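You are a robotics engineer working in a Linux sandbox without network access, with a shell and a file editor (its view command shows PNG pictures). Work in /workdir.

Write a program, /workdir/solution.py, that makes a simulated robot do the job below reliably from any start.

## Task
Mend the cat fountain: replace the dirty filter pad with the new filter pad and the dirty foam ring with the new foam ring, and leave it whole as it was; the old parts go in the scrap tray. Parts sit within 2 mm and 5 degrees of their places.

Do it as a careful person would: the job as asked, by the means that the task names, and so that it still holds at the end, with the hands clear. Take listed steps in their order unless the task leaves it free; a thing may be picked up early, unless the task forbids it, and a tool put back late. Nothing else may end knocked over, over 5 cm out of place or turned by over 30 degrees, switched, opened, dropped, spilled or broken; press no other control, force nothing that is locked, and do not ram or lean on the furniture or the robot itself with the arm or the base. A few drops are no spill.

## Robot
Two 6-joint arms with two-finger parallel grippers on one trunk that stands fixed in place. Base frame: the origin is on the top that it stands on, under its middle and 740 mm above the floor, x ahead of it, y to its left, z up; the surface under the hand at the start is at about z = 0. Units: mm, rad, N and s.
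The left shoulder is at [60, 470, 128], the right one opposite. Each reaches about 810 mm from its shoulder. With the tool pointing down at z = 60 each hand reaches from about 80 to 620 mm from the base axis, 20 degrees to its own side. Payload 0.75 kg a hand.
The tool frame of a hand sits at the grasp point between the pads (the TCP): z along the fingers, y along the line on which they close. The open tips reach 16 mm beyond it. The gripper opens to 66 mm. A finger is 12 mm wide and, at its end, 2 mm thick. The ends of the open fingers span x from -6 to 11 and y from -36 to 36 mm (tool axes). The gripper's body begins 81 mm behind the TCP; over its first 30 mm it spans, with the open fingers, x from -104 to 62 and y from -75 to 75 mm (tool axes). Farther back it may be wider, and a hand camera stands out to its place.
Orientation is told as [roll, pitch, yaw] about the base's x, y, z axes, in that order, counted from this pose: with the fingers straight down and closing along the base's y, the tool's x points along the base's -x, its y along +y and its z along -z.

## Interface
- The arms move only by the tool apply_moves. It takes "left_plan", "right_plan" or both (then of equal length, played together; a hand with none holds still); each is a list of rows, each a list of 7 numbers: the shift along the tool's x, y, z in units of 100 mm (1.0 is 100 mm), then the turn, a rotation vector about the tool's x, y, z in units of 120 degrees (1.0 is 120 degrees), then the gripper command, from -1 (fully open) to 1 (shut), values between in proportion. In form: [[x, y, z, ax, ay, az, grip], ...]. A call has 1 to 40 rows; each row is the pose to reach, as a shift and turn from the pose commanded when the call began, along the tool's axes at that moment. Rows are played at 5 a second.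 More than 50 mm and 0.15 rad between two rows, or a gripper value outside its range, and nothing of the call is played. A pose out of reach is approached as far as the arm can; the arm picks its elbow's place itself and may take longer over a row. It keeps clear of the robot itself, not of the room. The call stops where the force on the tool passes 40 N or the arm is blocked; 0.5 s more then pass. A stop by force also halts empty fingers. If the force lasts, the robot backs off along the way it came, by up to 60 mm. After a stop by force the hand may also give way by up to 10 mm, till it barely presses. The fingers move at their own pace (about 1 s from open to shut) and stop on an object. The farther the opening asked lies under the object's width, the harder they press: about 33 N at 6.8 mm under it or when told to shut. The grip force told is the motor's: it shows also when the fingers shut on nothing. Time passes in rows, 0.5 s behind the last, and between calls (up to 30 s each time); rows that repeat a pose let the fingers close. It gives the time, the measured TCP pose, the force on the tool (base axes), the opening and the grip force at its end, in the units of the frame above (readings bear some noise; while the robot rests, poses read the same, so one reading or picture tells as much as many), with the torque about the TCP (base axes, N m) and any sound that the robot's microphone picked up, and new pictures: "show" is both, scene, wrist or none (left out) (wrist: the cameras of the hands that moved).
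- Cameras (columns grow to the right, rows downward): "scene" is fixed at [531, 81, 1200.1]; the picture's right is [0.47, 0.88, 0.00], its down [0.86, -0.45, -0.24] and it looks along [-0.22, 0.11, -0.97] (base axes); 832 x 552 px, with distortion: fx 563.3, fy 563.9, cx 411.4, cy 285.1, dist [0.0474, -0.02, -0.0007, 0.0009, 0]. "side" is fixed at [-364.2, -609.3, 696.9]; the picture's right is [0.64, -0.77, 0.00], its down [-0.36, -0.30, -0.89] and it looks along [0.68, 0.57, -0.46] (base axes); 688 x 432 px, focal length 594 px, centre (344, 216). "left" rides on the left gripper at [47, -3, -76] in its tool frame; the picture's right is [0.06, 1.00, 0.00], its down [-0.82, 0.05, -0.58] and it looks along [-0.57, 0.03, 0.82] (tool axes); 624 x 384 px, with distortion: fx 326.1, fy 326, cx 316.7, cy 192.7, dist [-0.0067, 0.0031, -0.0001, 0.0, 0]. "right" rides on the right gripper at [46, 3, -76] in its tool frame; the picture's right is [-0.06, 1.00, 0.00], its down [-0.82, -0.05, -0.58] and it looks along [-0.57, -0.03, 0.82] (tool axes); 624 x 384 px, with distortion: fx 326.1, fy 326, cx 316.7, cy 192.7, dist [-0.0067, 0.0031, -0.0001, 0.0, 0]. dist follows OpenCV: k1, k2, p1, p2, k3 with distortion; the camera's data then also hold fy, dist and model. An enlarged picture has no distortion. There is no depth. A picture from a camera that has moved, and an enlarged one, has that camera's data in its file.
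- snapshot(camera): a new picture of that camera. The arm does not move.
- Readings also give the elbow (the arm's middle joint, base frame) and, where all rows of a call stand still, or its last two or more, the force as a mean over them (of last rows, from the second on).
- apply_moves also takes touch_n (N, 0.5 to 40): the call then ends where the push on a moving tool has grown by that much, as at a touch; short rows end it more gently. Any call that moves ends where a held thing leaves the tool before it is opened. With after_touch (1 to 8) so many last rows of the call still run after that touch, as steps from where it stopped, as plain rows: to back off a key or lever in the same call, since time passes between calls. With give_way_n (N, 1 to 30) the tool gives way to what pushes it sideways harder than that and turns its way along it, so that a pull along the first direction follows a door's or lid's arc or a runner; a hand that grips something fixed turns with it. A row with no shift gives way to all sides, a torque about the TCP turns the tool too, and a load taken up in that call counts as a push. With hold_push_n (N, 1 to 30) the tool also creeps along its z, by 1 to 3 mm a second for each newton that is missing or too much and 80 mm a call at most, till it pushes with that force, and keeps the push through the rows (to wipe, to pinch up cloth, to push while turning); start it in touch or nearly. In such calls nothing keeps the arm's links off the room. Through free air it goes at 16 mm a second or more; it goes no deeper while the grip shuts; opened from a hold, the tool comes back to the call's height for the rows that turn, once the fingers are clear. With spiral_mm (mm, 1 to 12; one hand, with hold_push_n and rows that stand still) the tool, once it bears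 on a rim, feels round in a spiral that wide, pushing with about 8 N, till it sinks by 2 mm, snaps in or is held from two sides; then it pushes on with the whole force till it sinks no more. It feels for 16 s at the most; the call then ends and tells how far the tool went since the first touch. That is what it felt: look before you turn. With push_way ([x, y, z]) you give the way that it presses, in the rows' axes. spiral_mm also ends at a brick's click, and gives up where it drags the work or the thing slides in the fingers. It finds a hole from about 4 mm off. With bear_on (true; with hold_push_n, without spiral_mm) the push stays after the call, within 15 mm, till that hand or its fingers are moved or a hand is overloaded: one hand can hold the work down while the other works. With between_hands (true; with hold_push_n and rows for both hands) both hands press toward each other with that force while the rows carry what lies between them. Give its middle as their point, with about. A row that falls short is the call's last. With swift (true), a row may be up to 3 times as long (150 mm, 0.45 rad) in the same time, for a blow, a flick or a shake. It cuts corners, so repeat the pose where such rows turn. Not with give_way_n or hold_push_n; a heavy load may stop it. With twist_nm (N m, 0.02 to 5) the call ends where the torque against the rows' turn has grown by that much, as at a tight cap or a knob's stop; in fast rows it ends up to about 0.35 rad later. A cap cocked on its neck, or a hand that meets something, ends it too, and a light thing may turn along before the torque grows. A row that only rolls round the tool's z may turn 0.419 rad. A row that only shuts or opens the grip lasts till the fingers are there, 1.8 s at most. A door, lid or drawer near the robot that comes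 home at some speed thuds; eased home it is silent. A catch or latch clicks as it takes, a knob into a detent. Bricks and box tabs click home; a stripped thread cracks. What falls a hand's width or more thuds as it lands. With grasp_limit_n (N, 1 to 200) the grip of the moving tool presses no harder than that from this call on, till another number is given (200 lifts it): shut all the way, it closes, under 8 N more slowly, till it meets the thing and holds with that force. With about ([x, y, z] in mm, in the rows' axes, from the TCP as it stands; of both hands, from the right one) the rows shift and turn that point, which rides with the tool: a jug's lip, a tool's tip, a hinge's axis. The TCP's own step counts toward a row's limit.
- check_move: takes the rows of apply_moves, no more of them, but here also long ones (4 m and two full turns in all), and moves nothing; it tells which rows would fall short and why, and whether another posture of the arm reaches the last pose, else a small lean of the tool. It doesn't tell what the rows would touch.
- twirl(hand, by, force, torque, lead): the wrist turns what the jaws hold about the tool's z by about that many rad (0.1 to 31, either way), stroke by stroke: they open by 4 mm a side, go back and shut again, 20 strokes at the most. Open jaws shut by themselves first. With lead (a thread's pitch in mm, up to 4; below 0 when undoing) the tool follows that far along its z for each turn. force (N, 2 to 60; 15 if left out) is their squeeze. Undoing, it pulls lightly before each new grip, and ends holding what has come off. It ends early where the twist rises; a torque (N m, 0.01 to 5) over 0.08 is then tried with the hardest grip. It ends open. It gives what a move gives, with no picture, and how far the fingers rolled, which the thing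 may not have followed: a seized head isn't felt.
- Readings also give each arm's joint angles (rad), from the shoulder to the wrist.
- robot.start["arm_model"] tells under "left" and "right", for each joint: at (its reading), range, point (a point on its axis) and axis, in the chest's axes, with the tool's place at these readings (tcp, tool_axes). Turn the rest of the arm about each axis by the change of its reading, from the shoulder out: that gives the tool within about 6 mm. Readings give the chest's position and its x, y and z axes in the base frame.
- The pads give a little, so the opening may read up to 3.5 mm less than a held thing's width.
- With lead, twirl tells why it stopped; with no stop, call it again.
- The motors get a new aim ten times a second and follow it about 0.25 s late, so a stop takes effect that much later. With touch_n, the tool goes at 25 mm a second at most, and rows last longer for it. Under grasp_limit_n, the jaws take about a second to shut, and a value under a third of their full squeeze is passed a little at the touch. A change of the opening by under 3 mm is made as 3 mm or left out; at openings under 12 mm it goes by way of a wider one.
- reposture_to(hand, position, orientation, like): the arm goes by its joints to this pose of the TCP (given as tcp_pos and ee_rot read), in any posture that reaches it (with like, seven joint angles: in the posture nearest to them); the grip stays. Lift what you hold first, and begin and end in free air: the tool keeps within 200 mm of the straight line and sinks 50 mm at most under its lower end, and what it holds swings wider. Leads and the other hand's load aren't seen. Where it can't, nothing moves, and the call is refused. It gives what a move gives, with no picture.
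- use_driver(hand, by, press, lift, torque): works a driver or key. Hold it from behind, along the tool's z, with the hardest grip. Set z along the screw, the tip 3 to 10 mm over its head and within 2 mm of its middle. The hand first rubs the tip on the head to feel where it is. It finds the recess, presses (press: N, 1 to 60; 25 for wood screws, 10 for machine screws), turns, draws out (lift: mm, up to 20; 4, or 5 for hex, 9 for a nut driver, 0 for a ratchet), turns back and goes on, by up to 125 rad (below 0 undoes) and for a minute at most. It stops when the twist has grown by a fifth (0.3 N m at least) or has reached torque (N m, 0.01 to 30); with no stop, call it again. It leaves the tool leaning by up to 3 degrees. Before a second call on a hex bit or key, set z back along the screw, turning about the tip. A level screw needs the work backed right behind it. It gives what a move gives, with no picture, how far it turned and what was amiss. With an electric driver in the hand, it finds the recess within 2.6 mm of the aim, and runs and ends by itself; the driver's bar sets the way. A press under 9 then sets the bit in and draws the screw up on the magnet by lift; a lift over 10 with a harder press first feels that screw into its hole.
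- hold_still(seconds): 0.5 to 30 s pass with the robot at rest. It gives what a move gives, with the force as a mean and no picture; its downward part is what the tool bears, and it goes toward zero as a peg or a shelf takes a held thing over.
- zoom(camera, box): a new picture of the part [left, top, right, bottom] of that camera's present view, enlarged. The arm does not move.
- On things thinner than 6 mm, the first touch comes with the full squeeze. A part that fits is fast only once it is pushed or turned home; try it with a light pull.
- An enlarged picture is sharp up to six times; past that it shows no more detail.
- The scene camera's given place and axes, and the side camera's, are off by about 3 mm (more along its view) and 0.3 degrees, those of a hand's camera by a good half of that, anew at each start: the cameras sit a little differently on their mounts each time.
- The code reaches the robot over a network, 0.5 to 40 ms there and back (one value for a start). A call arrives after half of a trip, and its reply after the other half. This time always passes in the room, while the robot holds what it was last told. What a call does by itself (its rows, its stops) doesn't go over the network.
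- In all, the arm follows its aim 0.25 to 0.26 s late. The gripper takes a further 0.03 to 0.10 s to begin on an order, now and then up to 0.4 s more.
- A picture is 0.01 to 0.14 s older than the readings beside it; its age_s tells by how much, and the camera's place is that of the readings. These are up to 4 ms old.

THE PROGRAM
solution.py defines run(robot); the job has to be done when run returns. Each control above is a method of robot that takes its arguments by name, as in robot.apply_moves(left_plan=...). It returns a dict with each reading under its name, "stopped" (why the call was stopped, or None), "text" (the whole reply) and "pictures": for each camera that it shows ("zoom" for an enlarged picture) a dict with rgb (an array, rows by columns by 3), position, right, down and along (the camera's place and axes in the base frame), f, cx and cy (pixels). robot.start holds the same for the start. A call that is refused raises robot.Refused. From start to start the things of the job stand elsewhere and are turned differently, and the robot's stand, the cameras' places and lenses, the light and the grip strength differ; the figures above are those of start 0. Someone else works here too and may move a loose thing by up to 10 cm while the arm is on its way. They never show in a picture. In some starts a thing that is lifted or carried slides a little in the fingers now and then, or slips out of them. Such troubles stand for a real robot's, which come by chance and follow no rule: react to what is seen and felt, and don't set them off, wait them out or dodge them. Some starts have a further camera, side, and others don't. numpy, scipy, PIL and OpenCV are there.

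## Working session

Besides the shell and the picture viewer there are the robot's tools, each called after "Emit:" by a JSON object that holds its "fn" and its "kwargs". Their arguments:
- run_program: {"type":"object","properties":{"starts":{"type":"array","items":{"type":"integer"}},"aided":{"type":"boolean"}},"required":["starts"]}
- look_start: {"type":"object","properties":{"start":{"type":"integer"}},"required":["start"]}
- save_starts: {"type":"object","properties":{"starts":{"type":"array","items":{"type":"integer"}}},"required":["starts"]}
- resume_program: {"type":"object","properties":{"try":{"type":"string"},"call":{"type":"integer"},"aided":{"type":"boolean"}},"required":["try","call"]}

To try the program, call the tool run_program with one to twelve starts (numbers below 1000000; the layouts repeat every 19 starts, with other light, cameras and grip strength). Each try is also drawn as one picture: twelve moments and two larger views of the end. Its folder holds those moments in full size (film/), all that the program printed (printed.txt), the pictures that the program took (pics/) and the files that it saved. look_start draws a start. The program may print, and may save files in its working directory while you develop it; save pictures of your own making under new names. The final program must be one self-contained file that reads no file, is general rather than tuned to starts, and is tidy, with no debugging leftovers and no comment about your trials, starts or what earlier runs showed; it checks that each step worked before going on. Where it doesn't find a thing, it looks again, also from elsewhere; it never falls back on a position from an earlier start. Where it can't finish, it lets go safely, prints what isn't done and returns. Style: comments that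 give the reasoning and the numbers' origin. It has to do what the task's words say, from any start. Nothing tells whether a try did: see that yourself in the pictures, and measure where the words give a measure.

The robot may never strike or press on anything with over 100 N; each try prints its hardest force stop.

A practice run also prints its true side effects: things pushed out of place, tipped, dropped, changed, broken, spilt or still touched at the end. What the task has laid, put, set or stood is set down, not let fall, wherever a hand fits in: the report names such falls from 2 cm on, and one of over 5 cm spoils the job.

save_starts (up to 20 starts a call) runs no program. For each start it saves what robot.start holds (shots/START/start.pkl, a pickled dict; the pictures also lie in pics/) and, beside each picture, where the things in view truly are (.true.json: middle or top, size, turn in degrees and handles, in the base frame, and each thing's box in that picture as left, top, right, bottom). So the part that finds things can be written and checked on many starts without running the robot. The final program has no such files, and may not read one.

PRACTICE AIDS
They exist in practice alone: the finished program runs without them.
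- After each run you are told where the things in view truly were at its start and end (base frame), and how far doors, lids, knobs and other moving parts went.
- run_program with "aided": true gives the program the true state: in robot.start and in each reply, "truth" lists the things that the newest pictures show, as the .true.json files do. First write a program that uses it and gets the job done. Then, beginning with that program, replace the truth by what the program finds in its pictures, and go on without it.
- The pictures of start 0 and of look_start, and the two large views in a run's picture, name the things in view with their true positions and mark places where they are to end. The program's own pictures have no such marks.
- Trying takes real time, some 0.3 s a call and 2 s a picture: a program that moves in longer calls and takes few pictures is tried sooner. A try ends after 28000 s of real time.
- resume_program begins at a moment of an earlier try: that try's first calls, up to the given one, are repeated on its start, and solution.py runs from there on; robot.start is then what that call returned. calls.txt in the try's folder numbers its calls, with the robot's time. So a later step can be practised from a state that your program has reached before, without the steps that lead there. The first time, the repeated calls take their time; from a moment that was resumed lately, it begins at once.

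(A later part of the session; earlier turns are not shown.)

```bash
cd /workdir; dev/lg 062 194 320 'search|SYNC|GAUGE' | cut -c1-200 | head -120; ls runs/062*/ | head -40
```

```text
194 insist . test
196 recover test
196 rise left
196 rise right
196 trace dirty filter pad
196 rest left
199 along <H[236.78 646.78 320.] lean0.0 yaw45> off[-1.35 -2.96 3.76] [0.55 -0.68 -0.03] F[4.9 2.1 -1.2] w64.2
199 rest right
200 rest right
201 set_fingers (66.0,) -> 64.2 gf0.1
204 along <H[164.49 0.1 159.27] lean0.0 yaw-78> off[0.85 -1.23 -2.71] [-0.03 0.11 -0.25] F[-3.1 16.4 -5.3] w64.2
208 along <H[126.21 -31.07 159.27] lean0.0 yaw-18> off[0.5 0.68 -0.54] [0.31 -0.1 -0.17] F[-2.9 16.3 -4.8] w64.2
212 along <H[210.62 -17.47 159.27] lean0.0 yaw-138> off[0.43 -0.25 -2.36] [0.42 0.1 0.18] F[-6.4 19.5 -6.3] w64.2
213 trace (v002,v003,v004) dirty filter pad [172.35 -48.64] 78.30
213 SUPPORT [<[171.16 -48.3 13.43] tilt0.3 yaw12.8> share0.69 n1171]
213 SUPPORT [<[171.16 -48.31 13.4] tilt0.3 yaw-9.5> share0.69 n1171]
213 SUPPORT [<[171.16 -48.31 13.39] tilt0.3 yaw-6.7> share0.68 n1144]
213 SUPPORT [<[171.15 -48.31 13.42] tilt0.4 yaw-0.4> share0.68 n1150]
213 SUPPORT [<[171.16 -48.3 13.41] tilt0.3 yaw-9.5> share0.69 n1168]
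213 SUPPORT [<[171.16 -48.29 13.43] tilt0.4 yaw-8.9> share0.69 n1167]
213 SUPPORT [<[171.16 -48.3 13.43] tilt0.3 yaw-4.1> share0.69 n1173]
213 SUPPORT [<[171.16 -48.29 13.47] tilt0.4 yaw10.3> share0.68 n1152]
213 SUPPORT [<[171.16 -48.3 13.44] tilt0.4 yaw15.6> share0.70 n1174]
213 SUPPORT [<[171.16 -48.29 13.46] tilt0.4 yaw9.7> share0.69 n1163]
213 SUPPORT [<[171.16 -48.3 13.43] tilt0.3 yaw12.7> share0.70 n1176]
213 SUPPORT [<[171.15 -48.29 13.42] tilt0.4 yaw-15.5> share0.69 n1161]
213 SUPPORT [<[171.16 -48.29 13.47] tilt0.4 yaw10.3> share0.68 n1153]
213 SUPPORT [<[171.15 -48.3 13.42] tilt0.4 yaw44.4> share0.69 n1163]
213 SUPPORT [<[241.26 -48.91 70.03] tilt88.6 yaw-50.1> share0.31 n420]
213 SUPPORT [<H[239.99 -24.25 67.31] lean89.6 yaw-1> share0.34 n416]
213 SUPPORT [<H[171.14 -48.31 20.91] lean0.3 yaw-166> share0.94 n1236]
213 SUPPORT [<H[171.13 -48.32 20.9] lean0.3 yaw-173> share0.95 n1240]
213 SUPPORT [<H[171.14 -48.32 20.91] lean0.3 yaw178> share0.95 n1249]
213 = True <H[171.14 -48.32 20.91] lean0.3 yaw118> true[171. -50. 11.] foot0.0 tilt180 yaw61.0
213 turn_over dirty filter pad
213 rim_grips left dirty filter pad
213 rim_grips right dirty filter pad
213 take_over right dirty filter pad
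213 rest left
217 along <H[236.78 646.78 320.] lean0.0 yaw45> off[-1.37 -0.44 -0.72] [0.2 -0.06 -0.03] F[5.2 4. 2.6] w64.2
217 calibrate right fountain ((0,0),(-45,15),(30,15))
217 locate right fountain 0.00 0.00
220 along <H[249.19 54.25 190.88] lean15.0 yaw70> off[-0.09 -0.55 -8.48] [-0.89 0.2 -0.01] F[-4.9 -14.5 -4.8] w65.9
221 sight right fountain 20 v005
221 add True [<[277.14 140.92 5.61] tilt2.6 yaw-3.5> share0.79 n231] label24 cost1 n1 place[272.39 128.99]
221 = True <[272.39 128.99 0.] tilt0.0 yaw-2.7> true[273. 128. 69.] foot0.0 tilt0 yaw-93.0
221 locate right fountain -0.79 0.26
224 along <H[179.66 81.58 166.86] lean30.0 yaw25> off[-0.52 -0.47 -4.53] [-0.5 0.19 -0.29] F[-0.5 -18.8 -5.4] w65.9
225 sight right fountain 20 v006
225 add True [<[270.89 131.83 3.83] tilt1.3 yaw-4.0> share0.73 n214] label24 cost2 n2 place[272.18 129.16]
225 = True <[272.18 129.16 0.] tilt0.0 yaw-2.7> true[273. 128. 69.] foot0.0 tilt0 yaw-93.0
225 locate right fountain 0.52 0.26
228 along <H[289.33 52.67 190.88] lean15.0 yaw100> off[0.58 -0.22 -1.43] [-0.01 0.17 -0.05] F[-4.1 -7.2 -1.2] w65.9
229 sight right fountain 20 v007
229 add True [<[272.51 129.67 0.13] tilt0.4 yaw-2.6> share0.81 n240] label24 cost2 n3 place[272.21 129.22]
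229 = True <[272.21 129.22 0.] tilt0.0 yaw-2.7> true[273. 128. 69.] foot0.0 tilt0 yaw-93.0
229 locate right scrap tray
232 along <H[390.2 -165.26 181.62] lean0.0 yaw43> off[1.22 0.16 -5.52] [-0.59 0.49 0.3] F[10.5 12.1 2.6] w65.9
233 sight right scrap tray 20 v008
233 add True [<[437.44 -120.22 0.71] tilt0.7 yaw89.9> share1.00 n78] label12 cost3 n4 place[436.86 -119.01]
233 = True <[436.86 -119.01 0.] tilt0.0 yaw89.9> true[440. -120. 15.] foot0.0 tilt0 yaw-90.0
233 locate right dirty filter pad
236 along <H[163.8 -87.67 121.41] lean0.0 yaw75> off[0.05 0.21 0.6] [0.3 0.12 -0.46] F[3.4 12.5 1.8] w65.9
237 sight right dirty filter pad 20 v009
237 = True <H[168.14 -46.38 20.56] lean0.2 yaw138> true[171. -50. 11.] foot0.0 tilt180 yaw61.0
238 set_fingers (40.0,) -> 39.7 gf0.2
240 rim_grips right dirty filter pad
243 along <H[194.73 -131.82 50.78] lean50.2 yaw16> off[0.87 2.26 3.11] [0.5 -0.68 0.2] F[1.5 0.7 5.] w39.7
243 sight right dirty filter pad
244 = True <H[171.28 -47.91 20.7] lean0.6 yaw138> true[171. -50. 11.] foot0.0 tilt180 yaw61.0
245 along <H[197.54 -133.23 51.53] lean49.8 yaw16> off[0.06 -0.74 -0.1] [-0.21 0.01 0.1] F[-0.9 -0.3 1.6] w39.7
246 along <H[197.54 -133.23 51.53] lean49.8 yaw16> off[-0.27 -1.03 -0.42] [-0.37 0.16 0.11] F[-0.4 -0.6 1.8] w39.7
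247 along <H[197.54 -133.23 51.53] lean49.8 yaw16> off[-0.19 -0.13 -0.1] [-0.1 0.04 -0.02] F[2.8 0.6 3.2] w39.7
247 lower right <H[190.51 -107.44 28.93] lean49.8 yaw16> [0.2 -0.74 0.65]
248 along <H[196.73 -130.28 48.94] lean49.8 yaw16> off[0.82 0.79 3.07] [0.32 -0.39 -0.03] F[-4.4 -8.4 2.9] w39.7
249 along <H[195.93 -127.33 46.36] lean49.8 yaw16> off[0.95 1.68 1.82] [0.35 -0.52 0.04] F[-4.4 -6.6 2.6] w39.7
250 along <H[195.13 -124.39 43.78] lean49.8 yaw16> off[0.85 0.66 0.86] [0.13 -0.59 0.36] F[-6.7 -6.3 2.9] w39.7
251 along <H[193.92 -119.96 39.91] lean49.8 yaw16> off[0.8 0.39 0.63] [0.08 0.04 0.28] F[-5.1 -7.7 2.] w39.7
252 along <H[192.11 -113.33 34.09] lean49.8 yaw16> off[-0.22 0.54 -0.03] [0.02 0.24 0.12] F[-4. -6.9 3.4] w39.7
253 along <H[190.91 -108.92 30.22] lean49.8 yaw16> off[-0.38 0.17 -0.3] [0.05 0.16 0.25] F[-4.8 -8.2 3.8] w39.7
254 along <H[190.51 -107.44 28.93] lean49.8 yaw16> off[-0. 0.01 -0.41] [0.05 0.15 0.24] F[-3.5 -6.9 3.1] w39.7
254 = 0.00
255 TRUTH dirty filter pad [171. -50. 11.] 61.0 -> [170. -45. 12.] 61.0 tilt 176
255 set_fingers (0, 15.0) -> 16.6 gf16.2
257 rise right
258 along <H[191.64 -105.87 154.8] lean49.9 yaw16> off[-0.91 0.16 0.33] [0.13 -0.03 0.45] F[0.4 3.3 -5.8] w8.3
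258 check_grip right
259 = grip pinch[26.14 -12.19 55.75] axis[-0.12 -57.29 0.99] true[174. -59. 103.] foot33.0 tilt140 yaw54.0
259 set_aside right
259 put_down right .
262 along <H[123.96 -134.39 119.87] lean66.0 yaw130> off[-0.65 -1.1 -1.59] [-0.62 0.13 -0.23] F[1.1 1.6 5.4] w8.3
262 review
263 check_grip right
264 = grip pinch[20.16 -12.1 59.51] axis[-0.09 -57.29 1.] true[183. -96. 96.] foot46.0 tilt24 yaw88.0
264 lower right <H[125.27 -141.18 59.46] lean66.0 yaw130>
265 along <H[125.27 -141.18 114.28] lean66.0 yaw130> off[0.05 -0.08 1.18] [-0.09 0.25 -0.26] F[-3. 8.8 -5.6] w8.3
266 along <H[125.27 -141.18 110.28] lean66.0 yaw130> off[0.35 -1.2 0.26] [0.05 0.1 -0.14] F[-0.4 1.9 4.9] w8.3
267 along <H[125.27 -141.18 106.28] lean66.0 yaw130> off[0.65 -1.25 -1.29] [-0.15 -0.02 -0.13] F[1.1 0.4 3.3] w8.3
268 along <H[125.27 -141.18 100.28] lean66.0 yaw130> off[0.64 -0.81 -0.94] [-0.18 -0.08 -0.29] F[1. 0.5 4.3] w8.3
269 along <H[125.27 -141.18 91.28] lean66.0 yaw130> off[-0.48 -0.13 0.97] [-0.13 0.05 0.07] F[-1.3 1.9 4.8] w8.3
270 along <H[125.27 -141.18 77.78] lean66.0 yaw130> off[0.36 -0.68 -0.89] [-0.04 -0.04 0.18] F[1.7 -0.9 3.8] w8.3
271 along <H[125.27 -141.18 62.78] lean66.0 yaw130> off[-0.19 -0.28 -0.41] [0.01 -0.11 -0.16] F[-0.3 1.9 3.4] w8.3
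272 along <H[125.27 -141.18 59.46] lean66.0 yaw130> off[-1. 0.45 0.41] [-0.04 -0.04 0.31] F[-2.6 1.8 4.7] w8.3
272 = 0.00
272 let_go right <[185. -120. 0.] tilt0.0 yaw157.9> 45
273 set_fingers (30.0,) -> 30.4 gf0.5
276 TRUTH dirty filter pad [182. -102. 32.] 88.0 -> [179. -102. 11.] 86.0 tilt 0
276 along <H[124.37 -140.91 104.4] lean66.0 yaw131> off[0.2 0.34 1.05] [-0.12 0.03 -0.16] F[-1.4 -1.8 -9.1] w30.4
276 sight right dirty filter pad
277 = False <[185. -120. 0.] tilt0.0 yaw157.9> true[179. -102. 11.] foot0.0 tilt0 yaw86.0
277 locate right dirty filter pad
280 along <H[174.3 -158.63 121.] lean0.0 yaw70> off[-1.3 -1.36 -2.1] [-0.61 -0.04 0.29] F[-3.4 -7.9 -4.5] w30.4
281 sight right dirty filter pad 20 v015
281 add True [<[175.64 -98.93 1.67] tilt0.5 yaw146.4> share0.92 n364] label42 cost14 n5 place[175.98 -100.9]
281 = True <[175.98 -100.9 0.] tilt0.0 yaw146.4> true[179. -102. 11.] foot0.0 tilt0 yaw86.0
281 insist . dirty filter pad
281 scrap dirty filter pad
281 fetch right dirty filter pad
281 take_over right dirty filter pad
281 rest left
calls.txt
ck
f0238_right.png
f0238_scene.png
f0255_right.png
f0255_scene.png
f0273_right.png
f0273_scene.png
film
film.png
joints.pkl
log.txt
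pics
printed.txt
rec1_left.png
rec1_scene.png
searches.pkl
solution.py
v
```

```bash
cd /workdir; cat src/60_job.py
```

```text
# ---------------------------------------------------------------- the job

GAZE = np.array([-0.42, 0.0, 0.907])    # in tool axes: a line of sight of the hand's camera that misses the fingers
TWISTS = np.arange(-90, 91, 10) * DEG   # of the hand against the arm's own plane
SPARE = 22.0                            # the fingers open by this much more than a part's width
LOOSE = 60.0                            # higher than any loose part, wherever someone may have put it
REACH = 600.0                           # from the shoulder, with the fingers down and room to go up


class Job:
    def __init__(self, robot):
        self.link = Link(robot)
        self.arms = self.left, self.right = Arm(self.link, "left"), Arm(self.link, "right")
        self.world = World(self.link, [arm.shoulder for arm in self.arms])
        self.table = self.world.table

    # ------------------------------------------------------------ moving through free air

    def routes(self, arm, goal):
        """Ways round the shoulder to the goal, 20 mm over all that stands there and no higher than that takes."""
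        start, skin = arm.pose(), arm.skin(arm.reading("width"))
        for margin, pull in itertools.product((15, 5), (0, 60, 120, -60)):
            heights = np.maximum(self.world.heights(margin), LOOSE - 20)
            way = arm.arc(start, goal, pull)
            length = sum(way_length(way(t), way(t + 0.125)) for t in np.arange(8) / 8)
            poses = [way(t) for t in np.linspace(0, 1, int(length / 10) + 2)]
            z = np.array([pose.p[2] + max(0, 20 - self.table.clearance(pose.carry(skin), heights)) for pose in poses])
            steps = np.arange(len(z))
            z = (z - 6 * np.abs(steps - steps[:, None])).max(1)                                 # gentle ramps
            z = np.minimum(np.maximum.accumulate(z), np.maximum.accumulate(z[::-1])[::-1])      # and one hump
            poses = [pose.raised(height - pose.p[2]) for pose, height in zip(poses, z)]
            if all(arm.reaches(pose) for pose in poses[3:]):
                yield poses + [goal]

    def travel(self, arm, goals, depth=0.0):
        """Goes to the first of these goals that it can get to and then go down from by depth. Gives its number."""
        arm.take_command(arm.aim)
        for number, goal in enumerate(goals):
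            # The commands lead the hand by up to 12 mm, so that much more has to be allowed.
            lowest = goal.raised(-depth - 12).moved(-5 * heading(arm.bearing(goal.p)))
            for route in self.routes(arm, goal) if arm.reaches(goal) and arm.reaches(goal.raised(-depth)) else ():
                if arm.can_follow(route[-2:0:-max(4, len(route) // 20)][::-1] + [goal, lowest]):
                    arm.along(route, stride=25)
                    if way_length(arm.pose(), goal) > 20:
                        arm.take_command(arm.joints())
                        raise Setback(f"the {arm.side} arm did not get there")
                    return number
        raise NoWay(f"the {arm.side} arm has no way there")

    def high_pose(self, arm, bearing):
        return Pose(arm.shoulder * [1, 1, 0] + 250 * heading(bearing) + 320 * UP, hand_axes(bearing))

    def rest(self, arm):
        """High up and out to its own side, where it hides little from the scene camera. From a tight corner, the hand
        first draws straight back."""
        goal = self.high_pose(arm, 45 * DEG if arm is self.left else 0)
        back = self.high_pose(arm, arm.bearing(arm.pose().p))
        if way_length(arm.pose(), goal) > 60 and self.travel(arm, [goal, back]):
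            self.travel(arm, [goal])

    def viewpoints(self, arm, point, distance, twist=0.0, lean=0.0):
        """Free poses with this point before the hand's camera, beginning with those nearest to the wished one."""
        heights, skin = self.world.heights(10), arm.skin(FULL_OPENING)
        changes = itertools.product((0, 30, 60, 100), (0, 15, -15, 30, -30, 45), (0, 40, -40))
        for farther, more_lean, more_twist in sorted(changes, key=lambda change: np.abs(change) @ [1, 2, 1]):
            axes = hand_axes(arm.bearing(point) + twist + more_twist * DEG, lean + more_lean * DEG)
            pose = Pose(point - axes @ (arm.mount.p + (distance + farther) * GAZE), axes)
            if self.table.clearance(pose.carry(skin), heights) > 25:
                yield pose

    # ------------------------------------------------------------ finding things

    def survey(self, arm):
        """Pictures from the hand, high over its side of the table."""
        for bearing in (1 if arm is self.left else -1) * np.array([70, 25, -20, -55]) * DEG:
            with contextlib.suppress(NoWay):
                self.travel(arm, [self.high_pose(arm, bearing)])
            view = arm.look()
            self.table.take_in(view)
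            yield view
        self.rest(arm)

    def views(self):
        """All the table: from the scene camera with the arms out of its way, and then from the hands."""
        for arm in self.arms:
            self.rest(arm)
        yield self.world.scene()
        for arm in self.arms:
            yield from self.survey(arm)

    def find(self, thing):
        return any(self.world.discover(view, thing) for view in self.views())

    def locate(self, arm, thing, twist=0.0, lean=0.0):
        """Goes to see the thing from the hand, and gives that picture. Someone may have moved it."""
        world = self.world
        whole = world.bowl if thing in world.stack else thing
        for attempt, more in enumerate((0, 0, 30, -30)):
            shown = world.top() if whole is world.bowl else thing
            point = shown.pose.at(shown.shape.height / 2)
            if whole is world.bowl:
                point[2] = np.clip(point[2], 70, 110)
            self.travel(arm, self.viewpoints(arm, point, 130 + 1.1 * whole.shape.radius, twist + more * DEG, lean))
            view = arm.look()
            if world.sight(arm, thing, 20, view):
                return view
            if attempt == 0 and not world.discover(view, whole):
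                self.find(whole)
        if thing in world.parts:
            world.lose(thing, thing.pose)
        raise Setback(f"the {thing.name} is not to be seen")

    def review(self):
        """Before the hand goes down on a place that it cannot see: is everything still where it was?"""
        scene = self.world.scene()
        for thing in list(self.world.missing(scene)):
            old = thing.pose
            if self.world.discover(scene, thing) or self.find(thing):
                thing.blends_in = apart(thing.pose.p, old.p) < 8
            elif thing in self.world.parts:
                self.world.lose(thing, old)
            raise Setback(f"the {thing.name} does not show in its place")

    def sites(self, part):
        """Where a fallen part may lie, as (middle, radius): where something new shows on the table, or else on the
        fountain or in the tray, below where it was lost."""
        lost, tried = part.lost_at.p, []
        for view in self.views():
            for site in sorted(self.table.strangers(view, self.world.things()), key=lambda site: apart(site, lost))[:3]:
                if apart(site, lost) < 400 and all(apart(site, other) > 50 for other in tried):
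                    tried.append(site)
                    yield site, 30 + 0.7 * part.shape.radius
            if view.joints is None:
                yield lost, 130

    def trace(self, part):
        """Finds a fallen part. Each site is looked at from three sides."""
        for site, radius in self.sites(part):
            far = apart(site, self.left.shoulder) > REACH and len(self.right.calibration.records) > 2
            arm, views = self.right if far else self.left, []
            self.rest(self.other(arm))
            arm.set_fingers(FULL_OPENING)
            for twist in (0, 60 * DEG, -60 * DEG):
                with contextlib.suppress(NoWay):
                    self.travel(arm, self.viewpoints(arm, np.r_[site[:2], 30], 150 + radius, twist))
                    views.append(arm.look())
            if len(views) > 1 and self.world.trace(views, part, site, radius):
                return
        raise DeadEnd(f"the {part.name} fell and is nowhere to be seen")

    def calibrate(self, arm, thing, views):
        for twist, lean in views:
            self.locate(arm, thing, twist * DEG, lean * DEG)

    def prepare(self):
        world, left = self.world, self.left
        for arm in self.arms:
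            arm.find_fingers()
            self.rest(arm)
        scene = world.scene()
        for thing in (world.bowl, world.tray, world.new_pad, world.new_ring):
            if not (thing.pose or world.discover(scene, thing) or self.find(thing)):
                raise DeadEnd(f"the {thing.name} is nowhere to be seen")
        self.calibrate(left, world.bowl, [(0, 0), (45, 15), (-45, 15), (0, -10)])
        for part in (world.new_ring, world.new_pad):
            self.calibrate(left, part, [(-40, 15), (40, 0)])
        list(self.survey(left))

    # ------------------------------------------------------------ gripping

    def other(self, arm):
        return self.right if arm is self.left else self.left

    def lower(self, arm, goal, up=UP):
        """Straight down to the goal, in steps that are short at first and at the end, where something may be met.
        Gives the height at which the hand was held up, or 0."""
        top = height = max((arm.pose().p - goal.p) @ up, 1)
        pushes = []
        while height > 0:
            height = max(height - np.clip(min((top - height) / 2, height - 2), 4, 15), 0)
            arm.line(goal.moved(height * up), stride=6, trust=0.3 if height > 3 else 0)
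            lag, push = (arm.pose().p - goal.p) @ up - height, arm.reading("force") @ up
            # Friction alone leaves the hand up to 3 mm high; a thing in the way adds 1.3 to 3 N for each mm.
            if lag > 6 or (lag > 3.5 and push > np.median(pushes or [5]) + 5):
                return height + lag
            pushes.append(push)
        return 0.0

    def grips(self, arm, part, onward):
        """The (yaw, lean) at which the hand can take the part, the best first: at the part's own lean, with room and
        with little twist. onward gives the cost of going on with a grip. In the fountain, the part's own lean is the
        one that has room."""
        threaded, upright = part in self.world.stack, part.pose.tilt < 30 * DEG
        maps = [self.world.heights(margin, but=part) for margin in (0, 5, 20)]
        skin, bearing, costs = arm.skin(part.width + SPARE), arm.bearing(part.pose.p), {}
        leans = {part.lean} | (set() if threaded else set(np.arange(-60, 61, 10) * DEG))
        for twist, lean in itertools.product(TWISTS if upright else np.arange(-150, 151, 10) * DEG, leans):
            if part.notches and upright:
                twist += wrap(part.pose.yaw - bearing - twist, part.notches)
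            grasp = part.grasp(bearing + twist, lean)
            grip, points = grasp.inverse() * part.pose, grasp.carry(skin)
            body = points[skin[:, 2] < -20]
            rooms = [np.inf if threaded else self.table.clearance(body, heights) for heights in maps]
            if points[:, 2].min() > 1 and rooms[0] > 3 and grasp.tilt > 118 * DEG and arm.reaches(grasp):
                # A twist by 1 rad costs 1. Anything is better than a near miss, and a twist better than a new grip.
                crowding = np.clip(1 - np.array(rooms[1:]) / 15, 0, 1) @ [30, 2]
                slant = 0 if part.on_its_head() else math.pi - grasp.tilt
                askew = 12 * (lean != part.lean) * upright + 6 * (lean_of(grip) ** 2 + slant ** 2)
                costs[bearing + twist, lean] = twist ** 2 + crowding + askew + 20 * grasp.R[2, 1] ** 2 + onward(grip)
        return sorted(costs, key=costs.get)[:60]

    def pick(self, arm, part, onward=lambda grip: 0):
        world = self.world
        self.locate(arm, part)
        threaded = part in world.stack
        if threaded and part.home_yaw is None:
            part.home_yaw = part.pose.yaw
        part.pinch, part.width = part.foot_hold if part.on_its_head() else part.hold
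        arm.set_fingers(part.width + SPARE)
        # The fingertips, 8 mm below the pinch, come in 20 mm over the top of the part or the tube.
        top = max(part.pose.carry(part.shape.skin)[:, 2].max(), TUBE_TOP if threaded else 0)
        hover = max(top + 28 - part.pose.at(part.pinch)[2], 35)
        grips = self.grips(arm, part, onward)
        grip = grips[self.travel(arm, [part.grasp(*grip).raised(hover) for grip in grips], hover)]
        # The fingers have 11 mm to spare a side: they come along the part's axis if that stands askew.
        up = part.pose.R[:, 2] if part.pose.tilt < 40 * DEG else UP
        for height in (hover, 35) if hover > 60 else (hover,):
            if height < hover and self.lower(arm, part.grasp(*grip).moved(height * up), up):
                raise Setback(f"something is in the way to the {part.name}")
            if not world.sight(arm, part):
                raise Setback(f"the {part.name} is no longer there")
            arm.settle(part.grasp(*grip).moved(height * up))
        if self.lower(arm, part.grasp(*grip), up) > 4:
            raise Setback(f"the fingers did not get down beside the {part.name}")
        if part in (world.dome, world.cage) and not part.notches:
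            self.turn_to_flats(arm, part, *grip)
        if not part.empty < arm.set_fingers(0, part.force) < part.width + 4:
            arm.set_fingers(part.width + SPARE)
            part.touched()
            raise Setback(f"the fingers did not close on the {part.name}")
        self.lift(arm, part, grip[0])

    def turn_to_flats(self, arm, part, yaw, lean):
        """The collars of the dome and the cage are slightly eight-sided. Gripped off their flats they spin in the
        fingers, and no mark would show it. The width, which varies by 2 mm, tells where the flats are."""
        turns, widths = np.array([-15, 0, 15]) * DEG, []
        for angle in turns:
            arm.line(part.grasp(yaw + angle, lean))
            widths.append(arm.set_fingers(0, part.force))
            arm.set_fingers(part.width + SPARE)
        yaw += np.angle(-np.dot(widths, np.exp(8j * turns))) / 8
        part.pose = part.pose.spun(yaw - part.pose.yaw)
        part.home_yaw, part.notches = part.pose.yaw, 45 * DEG
        arm.line(part.grasp(yaw, lean))

    def lift(self, arm, part, yaw):
        """Takes the gripped part off the table or off the tube."""
        world = self.world
        if part.shape is RING:
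            part.pose = part.pose.spun(yaw - part.pose.yaw)         # so that it is squeezed along its y axis
        grip = arm.pose().inverse() * part.pose
        arm.grip = grip.moved([0, -grip.at(part.pinch)[1], 0])      # closing brings it to the middle
        lifted = part.pose.raised(25)
        if part in world.stack:
            lifted = standing(world.bowl.pose.p, TUBE_TOP + 15, part.pose.yaw)
< truncated lines 268-320 >
...st needed, and measures the tray."""
        self.rest(self.other(arm))
        if len(arm.calibration.records) < 4:
            self.calibrate(arm, part if self.world.stands(part) else self.world.bowl, [(0, 0), (-45, 15), (30, 15)])
        if arm is self.right and not arm.has_measured(self.world.tray):
            self.locate(arm, self.world.tray)

    # ------------------------------------------------------------ putting down

    def places(self, arm, points, margin):
        """The held part standing at these points, turned so that the hand has room and twists least. After a fall it
        may be held so askew that it has to be tipped to keep the hand off the table. It then rights itself, or, if it
        was found on its head, topples onto its side; 12 mm of air let the hand turn it far enough for that."""
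        heights, skin = self.world.heights(margin), arm.skin(arm.held.width + SPARE)
        body = skin[skin[:, 2] < -20]
        axis = heading(math.atan2(arm.grip.R[2, 0], -arm.grip.R[2, 1]))     # level, and across the fingers
        for tip in range(0, 120, 5):
            lying = Pose(R=turn(tip * DEG * axis))
            lying = lying.raised(12 * (tip > 45) - lying.carry(arm.held.shape.skin)[:, 2].min())
            tool = lying * arm.grip.inverse()
            if tool.carry(body)[:, 2].min() > 13:
                break
        hand_yaw = Pose(R=tool.R @ TOOL_DOWN).yaw
        for point in points:
            turned = (standing(point, point[2], arm.bearing(point) + twist - hand_yaw)
                      for twist in sorted(TWISTS, key=abs))
            free = (place * lying for place in turned if arm.reaches((place * tool).raised(LOOSE))
                    and self.table.clearance((place * tool).carry(body), heights) > 12)
            yield from itertools.islice(free, 1)

    def put_down(self, arm, points, margin=20):
        """Stands the held part at the first of these points that the hand can serve, and sees where it stands."""
        part, places = arm.held, list(itertools.islice(self.places(arm, points, margin), 30))
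        place = places[self.travel(arm, [place.raised(LOOSE) * arm.grip.inverse() for place in places], LOOSE)]
        self.review()
        self.check_grip(arm)
        if self.lower(arm, place.raised(-2) * arm.grip.inverse()) > 10:
            if self.world.in_tray(place.p):
                self.world.tray.touched()       # it is not where it was taken to be
            else:
                self.table.block(place.p)
            raise Setback(f"something is in the way of the {part.name}")
        self.let_go(arm, standing(place.p, self.world.level(part, place.p), place.yaw), 45)
        if place.tilt > 45 * DEG:
            self.world.lose(part, place)
            raise Setback(f"the {part.name} has toppled onto its side")
        if not self.world.sight(arm, part):
            self.locate(arm, part)

    def free_points(self, part, costs):
        """Points on the table with room for the part, the cheapest first by this map of costs."""
        gap = self.table.room(self.world.things()) - part.shape.radius
        # A ring, or a part that will lie on its side, is taken up again by a leaning hand, whose body needs room too.
        wanted = 110 if part.lean or (part.pinch, part.width) != part.hold else 45
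        costs = np.where(gap > 10, costs + 3 * np.maximum(0, wanted - gap), np.inf).ravel()
        return [self.table.points.reshape(-1, 3)[cell] for cell in np.argsort(costs)[:1500:5] if costs[cell] < np.inf]

    def set_aside(self, arm):
        self.put_down(arm, self.free_points(arm.held, self.table.distances(arm.pose().p)))

    def park(self, part):
        """Near the fountain and at an easy reach, but not where the arms pass things to each other."""
        arm, table = self.left, self.table
        if not self.world.stands(part):
            self.fetch(arm, part)
            costs = (0.2 * table.distances(self.world.bowl.pose.p)
                     + 2 * np.maximum(0, np.abs(table.distances(arm.shoulder) - 360) - 100)
                     + 3 * np.maximum(0, 90 + part.shape.radius - table.points[..., 1]))
            self.put_down(arm, self.free_points(part, costs))
        if not self.world.stands(part):
            raise Setback(f"the {part.name} does not stand")

    def tray_points(self, part):
        """The pad goes to the tray's right end, which leaves the left one, within the left arm's reach, to the ring."""
        world, tray = self.world, self.world.tray.pose
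        if part is world.old_pad:
            spots = itertools.product((-40, -20, 0, 20, 40), (0,))
        else:
            spots = itertools.product((70, 82, -70, -82), (0, 20, -20, 40, -40))
        points = [tray.carry([math.copysign(1, tray.R[1, 0]) * along, across, TRAY_FLOOR]) for along, across in spots]
        return [point for point in points if all(apart(point, other.pose.p) > part.shape.radius + other.shape.radius + 6
                                                 for other in world.parts if other.pose)]

    def scrap(self, part):
        left, right, world = self.left, self.right, self.world
        if part in world.stack:
            self.fetch(left, part)
        if left.held is part is world.old_ring and right.has_measured(world.tray):
            with contextlib.suppress(NoWay):
                self.put_down(left, self.tray_points(part), 5)
        if right.held and not right.has_measured(world.tray):
            self.set_aside(right)           # to see the tray with an empty hand
        if not world.is_scrapped(part):
            self.fetch(right, part)
            self.put_down(right, self.tray_points(part), 5)
        if not world.is_scrapped(part):
            raise Setback(f"the {part.name} is not inside the tray")

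    # ------------------------------------------------------------ putting together

    def seat_for(self, part, grip):
        """The part's pose in the fountain, and the hand's twist there. A part goes back turned as it was; a new pad
        as the old one was, as far as its spokes tell; a new ring has no marks, so the hand chooses."""
        world = self.world
        centre = world.bowl.pose.p
        twist_at_zero = Pose(R=grip.R.T @ TOOL_DOWN).yaw - self.left.bearing(centre)
        if part is world.new_ring or part.home_yaw is None:
            twist = 0.0
        elif part is world.new_pad:
            twist = wrap(part.home_yaw + twist_at_zero, part.shape.period)
        else:
            twist = wrap(part.home_yaw + twist_at_zero)
        return standing(centre, part.seat, twist - twist_at_zero), twist

    def install(self, part):
        arm, world = self.left, self.world
        if part in world.stack:
            self.inspect(part)
        if not world.is_home(part):
            if arm.held and not (arm.has_measured(world.bowl) and part.goes_in(arm.grip)):
                self.park(part)             # to see the fountain with an empty hand, or to take a better grip
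            if not arm.has_measured(world.bowl) and part not in world.stack:
                self.rest(self.right)
                self.locate(arm, world.bowl)
            self.fetch(arm, part, lambda grip: self.seat_for(part, grip)[1] ** 2)
            self.thread(part)
            self.inspect(part)
        if not world.is_home(part):
            raise Setback(f"the {part.name} does not sit in its place")

    def inspect(self, part):
        views = [self.locate(self.left, part, twist * DEG) for twist in (55, -55)]
        self.world.gauge(self.left, part, views)

    def thread(self, part):
        """Lowers the held part over the tube, down to its seat."""
        arm, world = self.left, self.world
        hover = TUBE_TOP + 12 - part.seat
        if part.goes_in(arm.grip):
            world.bowl.touched()            # whatever goes wrong from here on, the fountain is measured anew
            self.travel(arm, [self.seat_for(part, arm.grip)[0].raised(hover) * arm.grip.inverse()], hover)
            self.review()
            self.check_grip(arm)
        if not part.goes_in(arm.grip):
            raise Setback(f"the {part.name} lies badly in the fingers")
        seat = self.seat_for(part, arm.grip)[0]
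        tool = seat * arm.grip.inverse()
        # The hand drifts by a millimetre or two as it goes down, so it is set right before each close fit.
        for gate in part.gates:
            if self.lower(arm, tool.raised(gate + 5 - part.seat)):
                raise Setback(f"the {part.name} jams on the tube")
            arm.settle(tool.raised(gate + 5 - part.seat), arm.grip.p)
        # Foam drags on the ring and the cage, so they are pushed home. The others are let go just over their seats,
        # as leaning on the stack can make the light pad skip sideways.
        gap = -2 if part in (world.new_ring, world.cage) else 1.3
        self.lower(arm, tool.raised(gap))
        self.check_grip(arm)
        foot = arm.pose().carry(arm.grip.p)
        if foot[2] > part.seat + gap + 6:
            raise Setback(f"the {part.name} jams above its seat")
        if part in (world.holder, world.new_pad) and apart(foot, seat.p) < 4:       # their play adds up to over 2 mm
            arm.settle(seat.raised(gap) * arm.grip.inverse(), arm.grip.p)
        world.stack.append(part)
        self.let_go(arm, seat, max(TUBE_TOP + 28 - part.seat - part.pinch, 45))

    # ------------------------------------------------------------ when something goes wrong

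    def rise(self, arm):
        """Straight up, until the hand and what it holds are over all that is near."""
        skin, heights, pose = arm.skin(arm.reading("width")), self.world.heights(5), arm.pose()
        height = min(20 - self.table.clearance(pose.carry(skin), np.maximum(heights, LOOSE - 20)), 160)
        if height > 3:
            arm.line(pose.raised(height), stride=8, trust=0)

    def rim_grips(self, arm, part):
        """The (yaw, lean) at which the hand has room to take a flipped disc, the flattest and least twisted first."""
        heights, skin, costs = self.world.heights(10, but=part), arm.skin(RIM_OPENING), {}
        for twist, lean in itertools.product(TWISTS, np.array([50, -50, 60, -60, 75, -75, 90, -90]) * DEG):
            yaw = arm.bearing(part.pose.p) + twist
            grasp = part.rim_grasp(yaw, lean)[0]
            room = self.table.clearance(grasp.carry(skin[skin[:, 2] < -20]), heights)
            if room > 5 and grasp.tilt > 118 * DEG and arm.reaches(grasp):
                costs[yaw, lean] = twist ** 2 - 5 * abs(lean)
        return sorted(costs, key=costs.get)

    def turn_over(self, part):
        """A flipped disc is taken by its rim and laid over like a page."""
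        arm = max(self.arms, key=lambda arm: len(self.rim_grips(arm, part)))
        self.take_over(arm, part)
        self.locate(arm, part)
        arm.set_fingers(RIM_OPENING)
        ways = self.rim_grips(arm, part)
        way = ways[self.travel(arm, [part.rim_grasp(*way)[0] * Pose().raised(-35) for way in ways])]
        self.world.sight(arm, part)
        grasp, grip = part.rim_grasp(*way)
        arm.settle(grasp * Pose().raised(-35))
        if self.lower(arm, grasp, -grasp.R[:, 2]) > 4:
            arm.line(grasp * Pose().raised(-35))
            raise Setback(f"the fingers did not get round the rim of the {part.name}")
        arm.set_fingers(0, part.force)
        arm.held, arm.grip, part.pose, part.width = part, grip, None, 8
        self.rise(arm)
        self.check_grip(arm)
        self.set_aside(arm)

    def recover(self, reason):
        """Gets the hands into free air, finds what has fallen, and turns a flipped disc back over."""
        for arm in self.arms:
            if arm.held:
                self.check_grip(arm)        # fingers that have lost their part may have shut on the tube
            self.rise(arm)
            if arm.held:
                self.check_grip(arm)        # a part that was jammed may have stayed behind
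            if isinstance(reason, NoWay):
                self.rest(arm)
        for part in self.world.parts:
            if part.lost_at is not None and part.pose is None:
                self.trace(part)
            part.lost_at = None
            if part.is_flipped():
                self.turn_over(part)

    def insist(self, step, *arguments):
        """Each step begins by seeing how things stand, so after a setback it is simply begun again."""
        reason = None
        for _ in range(10):
            try:
                if reason:
                    self.recover(reason)
                return step(*arguments)
            except Setback as setback:
                reason = setback
        raise DeadEnd(reason)

    # ------------------------------------------------------------ the whole

    def check_tray(self, part):
        """With the arms at rest, the scene camera has to show the part inside the tray."""
        for arm in self.arms:
            self.rest(arm)
        self.review()
        close = self.world.close_up(self.world.scene(), part.pose.p, part.shape.radius) if part.pose else None
        if close and not is_found(search(close, self.world.model(part), part.pose, spread(8, 3, 3), 15, spins=3)):
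            self.take_over(self.right, part)
            self.locate(self.right, part)
        self.scrap(part)

    def withdraw(self, arm):
        """Empties the hand and takes it away. With no way to a free spot, the part is set on whatever lies below."""
        if arm.held:
            with contextlib.suppress(NoWay):
                self.set_aside(arm)
        if arm.held:
            self.lower(arm, arm.pose().raised(-arm.pose().carry(arm.skin(FULL_OPENING))[:, 2].min()))
            self.let_go(arm, arm.pose() * arm.grip, LOOSE)
        self.rest(arm)

    def mend(self):
        world = self.world
        self.table.take_in(self.link.first_picture("scene"))
        self.insist(self.prepare)
        for part in world.stack[::-1]:
            self.insist(self.scrap if part.dirty else self.park, part)
        world.new_pad.home_yaw = world.old_pad.home_yaw
        for part in world.mended:
            self.insist(self.install, part)
        for part in (world.old_pad, world.old_ring):
            self.insist(self.check_tray, part)

    def undone(self):
        world = self.world
        return ([f"the {part.name} is not in the scrap tray" for part in (world.old_pad, world.old_ring)
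                 if not world.is_scrapped(part)]
                + [f"the {part.name} is not in its place" for part in world.mended if not world.is_home(part)])


def run(robot):
    job = Job(robot)
    try:
        job.mend()
    except DeadEnd as reason:
        print(f"Cannot finish: {reason}.")
    for arm in job.arms:
        with contextlib.suppress(DeadEnd):
            job.insist(job.withdraw, arm)
    undone = job.undone()
    print("Not done: " + "; ".join(undone) + "." if undone else "The fountain is mended.")
```

```bash
cd /workdir; cat src/35_parts.py src/50_table.py
```

```text
# ---------------------------------------------------------------- the things of the job
# All sizes are in mm and were measured by fitting these shapes to pictures from many sides.

TUBE_TOP = 138.0        # everything is threaded on the pump's riser tube, whose top is chamfered

BOWL = Shape([(0, 0), (76, 0), (84.7, 79), (83.7, 79.7), (80.7, 79.7), (79.7, 79), (79.5, 64), (74, 64), (70, 6),
              (15, 6), (15, 41.7), (6, 41.7), (6, 134), (4.3, TUBE_TOP), (0, TUBE_TOP)],
             [(83.7, 78.7, 1.3), (80.7, 78.7, -1.3), (73.9, 64), (6, 41.7), (4.3, TUBE_TOP)], [(6, 41.7, 134)])
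RING = Shape([(16.3, 0), (25.5, 0), (25.5, 26), (16.3, 26)],
             [(25.5, 0), (25.5, 26), (16.3, 26), (16.3, 0)], [(25.5, 0, 26)])
CAGE = Shape([(27, 0), (29.8, 0), (29.8, 37.2), (12, 37.2), (12, 50.6), (7, 50.6), (7, 35), (27, 35)],
             [(29.8, 0), (29.8, 37.2), (12, 37.2), (12, 50.6), (7, 50.6)], [(29.8, 0, 37.2), (12, 37.2, 50.6)])
DOME = Shape([(78, 0), (78, 6), (85, 6), (85, 8), (20, 30.5), (14, 30.5), (14, 48), (7, 48), (7, 28)],
             [(85, 8), (20, 30.5), (14, 48), (7, 48)], [(14, 30.5, 48)], underside=[(85, 6), (78, 0), (7, 28)])


def holder_shape():
    """White on white shows badly, so the three rings of holes in its floor do much of the work."""
    rim, along = circle(2, 3, 6)
    holes = [repeated((rim + [radius, 0, 0], along), count) for radius, count in ((28, 12), (44.3, 24), (60.7, 24))]
    return Shape([(7, 0), (77.4, 0), (77.4, 9.2), (74.3, 9.2), (74.3, 3), (13.5, 3), (13.5, 32.3), (12, 34), (7, 34)],
                 [(77.4, 0), (77.4, 9.2), (74.3, 9.2), (13.5, 32.3), (7, 34)], [(13.5, 3, 32.3)],
                 joined(holes), 30 * DEG, thickness=3, underside=[(7, 0)])


def pad_shape(spoke, rim):
    """Half a spoke's width and the rim's inner radius as they show: against white, their flanks add to them."""
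    sides = joined([segment((24, y, 7.5), (63, y, 7.5), 10) for y in (spoke, -spoke)])
    return Shape([(14.3, 0), (69, 0), (69, 7.5), (rim, 7.5), (rim, 7), (20.9, 7), (20.9, 20.5), (14.3, 20.5)],
                 [(69, 0), (69, 7.5), (rim, 7.5), (20.9, 7), (20.9, 20.5), (14.3, 20.5)], (),
                 repeated(sides, 6), 60 * DEG, underside=[(66, 0), (20.9, 0), (14.3, 0)])


def flower_shape():
    """Six petals of radius 12.7, 14.3 from the axis, round a knob; the notches between them lie on the y axis."""
    points, tangents = circle(12.7, 27, 48)
    free = points[:, 0] > 12.7 * math.cos(60 * DEG)
    return Shape([(0, 0), (11.5, 0), (11.5, 18), (23, 22), (23, 26.5), (9, 22.4), (9, 29.8), (0, 33)],
                 [(9, 29.8), (9, 22.4), (11.5, 0), (6.5, 0)], [(11.5, 0, 18)],
                 repeated((points[free] + [14.3, 0, 0], tangents[free]), 6), 60 * DEG, thickness=5.5)


TRAY_HALF, TRAY_FLOOR = np.array([125.0, 85.0]), 4.0


class TrayShape(Shape):
    """250 by 170 and 30 high, with x along it. Its edges leave out the round corners and the label on its long side."""

    def __init__(self):
        rim = [segment((-100, 85, 30), (-50, 85, 30), 20), segment((50, 85, 30), (100, 85, 30), 20),
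               segment((125, 60, 30), (125, -60, 30), 40)]
        super().__init__(marks=repeated(joined(rim), 2), period=math.pi)
        x, y = np.mgrid[-125:126:2.5, -85:86:2.5].reshape(2, -1)
        self.skin = np.column_stack([x, y, np.where((np.abs(x) > 121) | (np.abs(y) > 81), 30, 0)])
        self.radius, self.height = 125, 30

    def edges(self, eye):
        """Its outline: the rim or, for a wall that is seen from outside, where that curves in, 22 mm lower."""
        points, tangents = self.marks
        outside = np.cross(tangents, eye - points)[:, 2] > 0
        return points - np.outer(outside, 22 * UP), tangents


FIRM = 15.0             # N: a grip that holds the steel dome well and spares the plastic parts
RIM_OPENING = 40.0      # of fingers that come at a disc's rim aslant

_labels = itertools.count()


class Thing:
    """pose: where it was last seen. label: names that stay in one place, for the arms' calibration. roughness: how
    far off its fitted pose may be because its shape is not known exactly."""

    def __init__(self, name, shape, roughness=spread(0.15, 0.3, 0.1)):
        self.name, self.shape, self.roughness = name, shape, roughness
        self.pose, self.label = None, None
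        self.blends_in = False      # in this light it has passed for the table, as the pale bowl may
        self.touched()

    def touched(self):
        self.label = next(_labels)

    def shown(self, view):
        """The picture as it is searched for this thing."""
        return view

    def looks_right(self, view, pose):
        return True

    def turned_like(self, pose, earlier):
        """Its marks tell its turn only within their period; the rest is known from how it was moved."""
        change, period = earlier.yaw - pose.yaw, self.shape.period
        return pose.spun(period * round(change / period) if period else change)


class Tray(Thing):
    def __init__(self):
        super().__init__("scrap tray", TrayShape(), spread(2, 10, 3))

    def shown(self, view):
        """The edges of its floor would pass for its rim, so only its outline is left."""
        return view.reds()


class Part(Thing):
    """seat: the height of its foot in the fountain.
    hold: the height at which it is gripped and its width there. foot_hold: the same for a part that may land on its
        head. notches: if it has to be gripped across its y axis, the turn after which that is the same again.
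    gates: heights of its foot at which it enters a close fit on the way down.
    patch: (radius, height) of a surface that tells by its colour whether it is a dirty one.
    lean, leeway: of the hand that takes it in or out. force: of the grip, in N.
    core: fingers that come closer than this hold at most what runs through the part."""

    def __init__(self, name, shape, seat, hold, gates, foot_hold=None, notches=None, patch=None, dirty=False,
                 lean=0.0, leeway=15 * DEG, force=FIRM, core=15):
        super().__init__(name, shape)
        self.seat, self.gates, self.patch, self.dirty = seat, gates, patch, dirty
        self.hold, self.foot_hold, self.notches = hold, foot_hold, notches
        self.pinch, self.width = hold
        self.lean, self.leeway, self.force, self.core = lean, leeway, force, core
        self.home_yaw = None        # its turn in the fountain at the start
        self.lost_at = None         # its last known pose, until it is found again

    @property
    def empty(self):
        """Fingers that come closer than this do not hold the part. Only a rim is thinner than the core."""
        return self.core if self.width > self.core else 2

    def falls(self):
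        """The tilts at which it may lie after a fall, in groups, the likely ones first (degrees)."""
        return [(0,), (12, 24, 36), (55, 72, 90)] + ([] if self.shape is RING else [(180,), (110, 135, 160)])

    def on_its_head(self):
        return bool(self.foot_hold) and self.pose.tilt > 110 * DEG

    def is_flipped(self):
        """It is one of the discs, and lies with its hub underneath."""
        return bool(self.pose) and self.shape.radius > 50 and self.pose.tilt > 90 * DEG

    def grasp(self, yaw, lean):
        """The pose of a hand that grips the part where it lies; lean counts from the part's own axis."""
        axes = turn_between(UP, self.pose.R[:, 2] * (-1 if self.on_its_head() else 1)) @ hand_axes(yaw, lean)
        return Pose(self.pose.at(self.pinch) - axes @ PINCH, axes)

    def rim_grasp(self, yaw, lean):
        """The pose of a hand that leans sideways to take a flipped disc by its rim, and the disc's pose in its fingers
        once these have straightened it. The lower finger passes the rim by 4 mm and reaches 11 mm under it."""
        radius, height = max(self.shape.outline)
        side, level = math.copysign(1, lean), turn_between(UP, -self.pose.R[:, 2]) @ hand_axes(yaw)
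        axes, rim = level @ turn_x(lean), np.array([PINCH[0], side * (RIM_OPENING / 2 - 4), 16 - 11])
        return (Pose(self.pose.at(height) + side * radius * level[:, 1] - axes @ rim, axes),
                Pose([rim[0], -side * height / 2, rim[2] + radius], turn_x(-side * math.pi / 2) @ level.T @ self.pose.R))

    def goes_in(self, grip):
        """Whether a hand that holds it so stays clear of the tube and the bowl down to the seat."""
        axis, slide = grip.R[:, 2], grip.at(self.pinch) - PINCH
        return abs(lean_of(grip) - self.lean) < self.leeway and slide @ axis < 6 and norm(np.cross(slide, axis)) < 5

    def looks_right(self, view, pose):
        """Old and new parts differ in colour alone: (R - B) / (R + B) is about 0.2 on the old ones' brown and -0.4 on
        the new ones' blue."""
        if self.patch is None:
            return True
        radius, height = self.patch
        pixels = view.project(pose.carry(circle(radius, height if pose.tilt < 90 * DEG else 0, 40)[0]))
        pixels = pixels[view.shows(pixels)]
        if len(pixels) < 5:
            return True
        red, _, blue = view.sample(view.rgb, pixels).astype(float).T
        return (np.median((red - blue) / (red + blue + 1)) > -0.1) == self.dirty


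def ring_part(name, dirty):
    # The tube stands 95 mm above the ring and would hit the body of an upright hand, 81 mm behind the TCP. Leaning by
    # 26 degrees lets it pass on the far side while the camera clears the bowl's rim, down to 5 mm below this pinch.
    # The new ring's foam is soft and has to stay round enough to go over the pump's neck: it gets the lightest grip.
    return Part(name, RING, 17, (23, 51), (TUBE_TOP, 42), patch=(21, 26), dirty=dirty, lean=26 * DEG, leeway=4 * DEG,
                force=FIRM if dirty else 1.0)


def pad_part(name, dirty):
    shape = pad_shape(1.25, 66) if dirty else pad_shape(1.7, 65.4)
    return Part(name, shape, 67.5, (17.5, 42), (TUBE_TOP, 98), patch=(17.6, 20.5), dirty=dirty, core=33)


# ---------------------------------------------------------------- the table

def disc(radius):
    return cv2.getStructuringElement(cv2.MORPH_ELLIPSE, (2 * int(radius) + 1,) * 2)


def is_table(red, green, blue):
    """Neither the bowl's turquoise nor the dirty parts' brown."""
    return is_green(red, green, blue) & (green > np.maximum(red, blue))


def is_tray(red, green, blue):
    return (red > 1.8 * np.maximum(green, blue)) & (red > 35)


class Table:
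    """A map of the top in cells of 5 mm: where it has been seen bare, and how high things stand on it."""

    CELL = 5.0
    CORNER = np.array([-200.0, -700.0])

    def __init__(self, shoulders):
        self.points = np.stack(np.mgrid[-200:760:self.CELL, -700:900:self.CELL, 0:1], -1)[:, :, 0]
        self.bare = np.zeros(self.points.shape[:2], bool)
        self.open = np.zeros_like(self.bare)        # bare from above; a hand's camera also sees under the leaflet
        self.light = np.zeros_like(self.bare)       # seen from above as something else, but not as the black robot
        self.fixed = np.zeros(self.bare.shape, np.float32)
        # The trunk with its foot, and each arm's base with its plate, as (middle, radius, height).
        stands = [((0, 0), 55, 110), ((0, 0), 30, 600)]
        stands += [(shoulder, *size) for shoulder in shoulders for size in ((100, 25), (65, 200))]
        for middle, radius, height in stands:
            self.fixed = np.maximum(self.fixed, height * (self.distances(middle) < radius), dtype=np.float32)

    def distances(self, point):
        return np.linalg.norm(self.points[..., :2] - np.asarray(point)[:2], axis=-1)

    def cells(self, points):
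        index = np.round((np.asarray(points)[..., :2] - self.CORNER) / self.CELL).astype(int)
        index = np.clip(index, 0, np.array(self.bare.shape) - 1)
        return index[..., 0], index[..., 1]

    def colours(self, view, z=0.0):
        """The picture laid flat on the level z: red, green, blue, and where it shows anything."""
        points = self.points + z * UP
        pixels = view.project(points)
        rays = points - view.camera.p
        steep = -rays[..., 2] > 0.45 * np.linalg.norm(rays, axis=-1)
        shown = view.shows(pixels) & steep & (rays @ view.camera.R[:, 2] > 0)
        return (*np.moveaxis(view.sample(cv2.blur(view.rgb, (3, 3)), pixels).astype(float), -1, 0), shown)

    def take_in(self, view):
        red, green, blue, shown = self.colours(view)
        bare = cv2.morphologyEx((is_table(red, green, blue) & shown).astype(np.uint8), cv2.MORPH_OPEN, disc(2)) > 0
        self.bare |= bare
        if view.joints is None:
            self.open |= bare
            self.light |= shown & (red + green + blue > 220)

    def lies_under(self, thing):
        under = np.zeros(self.bare.shape, np.uint8)
        under[self.cells(thing.pose.carry(thing.shape.skin))] = 1
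        under = cv2.dilate(under, disc(4)) > 0
        self.bare |= under
        self.open |= under

    def block(self, point):
        """Something unknown was met here."""
        self.fixed = np.maximum(self.fixed, 40 * (self.distances(point) < 30), dtype=np.float32)

    def heights(self, things, margin):
        """How high things stand, each grown sideways by margin mm."""
        # A large light patch ahead is the leaflet: it leans back, rising by 1.8 mm a mm to 265.
        patch = (self.light & ~self.open & (self.points[..., 0] > 150)).astype(np.uint8)
        patch = cv2.morphologyEx(patch, cv2.MORPH_CLOSE, disc(3))
        patch = cv2.dilate(patch & cv2.dilate(cv2.erode(patch, disc(6)), disc(10)), disc(1))
        heights = np.maximum(self.fixed, patch * np.minimum(1.8 * self.CELL * np.cumsum(patch, axis=0), 270),
                             dtype=np.float32)
        for thing in things:
            points = thing.pose.carry(thing.shape.skin)
            np.maximum.at(heights, self.cells(points), points[:, 2])
        return cv2.dilate(heights, disc(margin / self.CELL))

    def clearance(self, points, heights):
        """The least height of these points above what stands beneath them."""
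        return float((points[:, 2] - heights[self.cells(points)]).min())

    def room(self, things):
        """For each cell, the radius of the bare circle round it."""
        free = self.bare & (self.heights(things, 0) == 0)
        for thing in things:
            free[self.cells(thing.pose.carry(thing.shape.skin))] = False
        return self.CELL * cv2.distanceTransform(np.pad(free, 1).astype(np.uint8), cv2.DIST_L2, 5)[1:-1, 1:-1]

    def tray_in(self, view):
        """A first guess at the tray's pose: where its rim takes in the most red and the least table. That also works
        when only part of it shows."""
        *colours, shown = self.colours(view, 25)
        votes = shown * (is_tray(*colours).astype(np.float32) - is_table(*colours))
        around, guesses = np.moveaxis(np.mgrid[-150:151:self.CELL, -150:151:self.CELL], 0, -1), []
        for yaw in np.arange(0, 180, 3) * DEG:
            inside = (np.abs(around @ turn_z(yaw)[:2, :2]) < TRAY_HALF).all(-1)
            sums = cv2.filter2D(votes, -1, inside.astype(np.float32), borderType=cv2.BORDER_CONSTANT)
            guesses.append((sums.max(), standing(self.points.reshape(-1, 3)[sums.argmax()], 0, yaw)))
        return max(guesses, key=lambda guess: guess[0])[1]

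    def strangers(self, view, things):
        """The middles of patches where the top was bare and now is not, and that neither these things nor the black
        robot explain. The ring, the smallest, covers 50 cells."""
        red, green, blue, shown = self.colours(view)
        covered, eye = np.zeros(shown.shape, np.uint8), view.camera.p
        for thing in things:
            rays = thing.pose.carry(thing.shape.skin) - eye
            covered[self.cells(eye - rays * eye[2] / rays[:, 2:])] = 1
        patch = shown & self.open & ~is_table(red, green, blue) & (np.maximum(red, blue) > 75)
        patch &= cv2.dilate(covered, disc(3)) == 0
        _, _, sizes, middles = cv2.connectedComponentsWithStats(patch.astype(np.uint8))
        return list(self.CORNER + self.CELL * middles[1:, ::-1][sizes[1:, cv2.CC_STAT_AREA] > 20])

    def tiles(self, view):
        """The size and the middles of tiles so small that within one a thing's image only shifts."""
        size = 0.1 * view.camera.p[2]
        return size, np.stack(np.mgrid[-150:700:size, -600:900:size, 0:1], -1).reshape(-1, 3)
```

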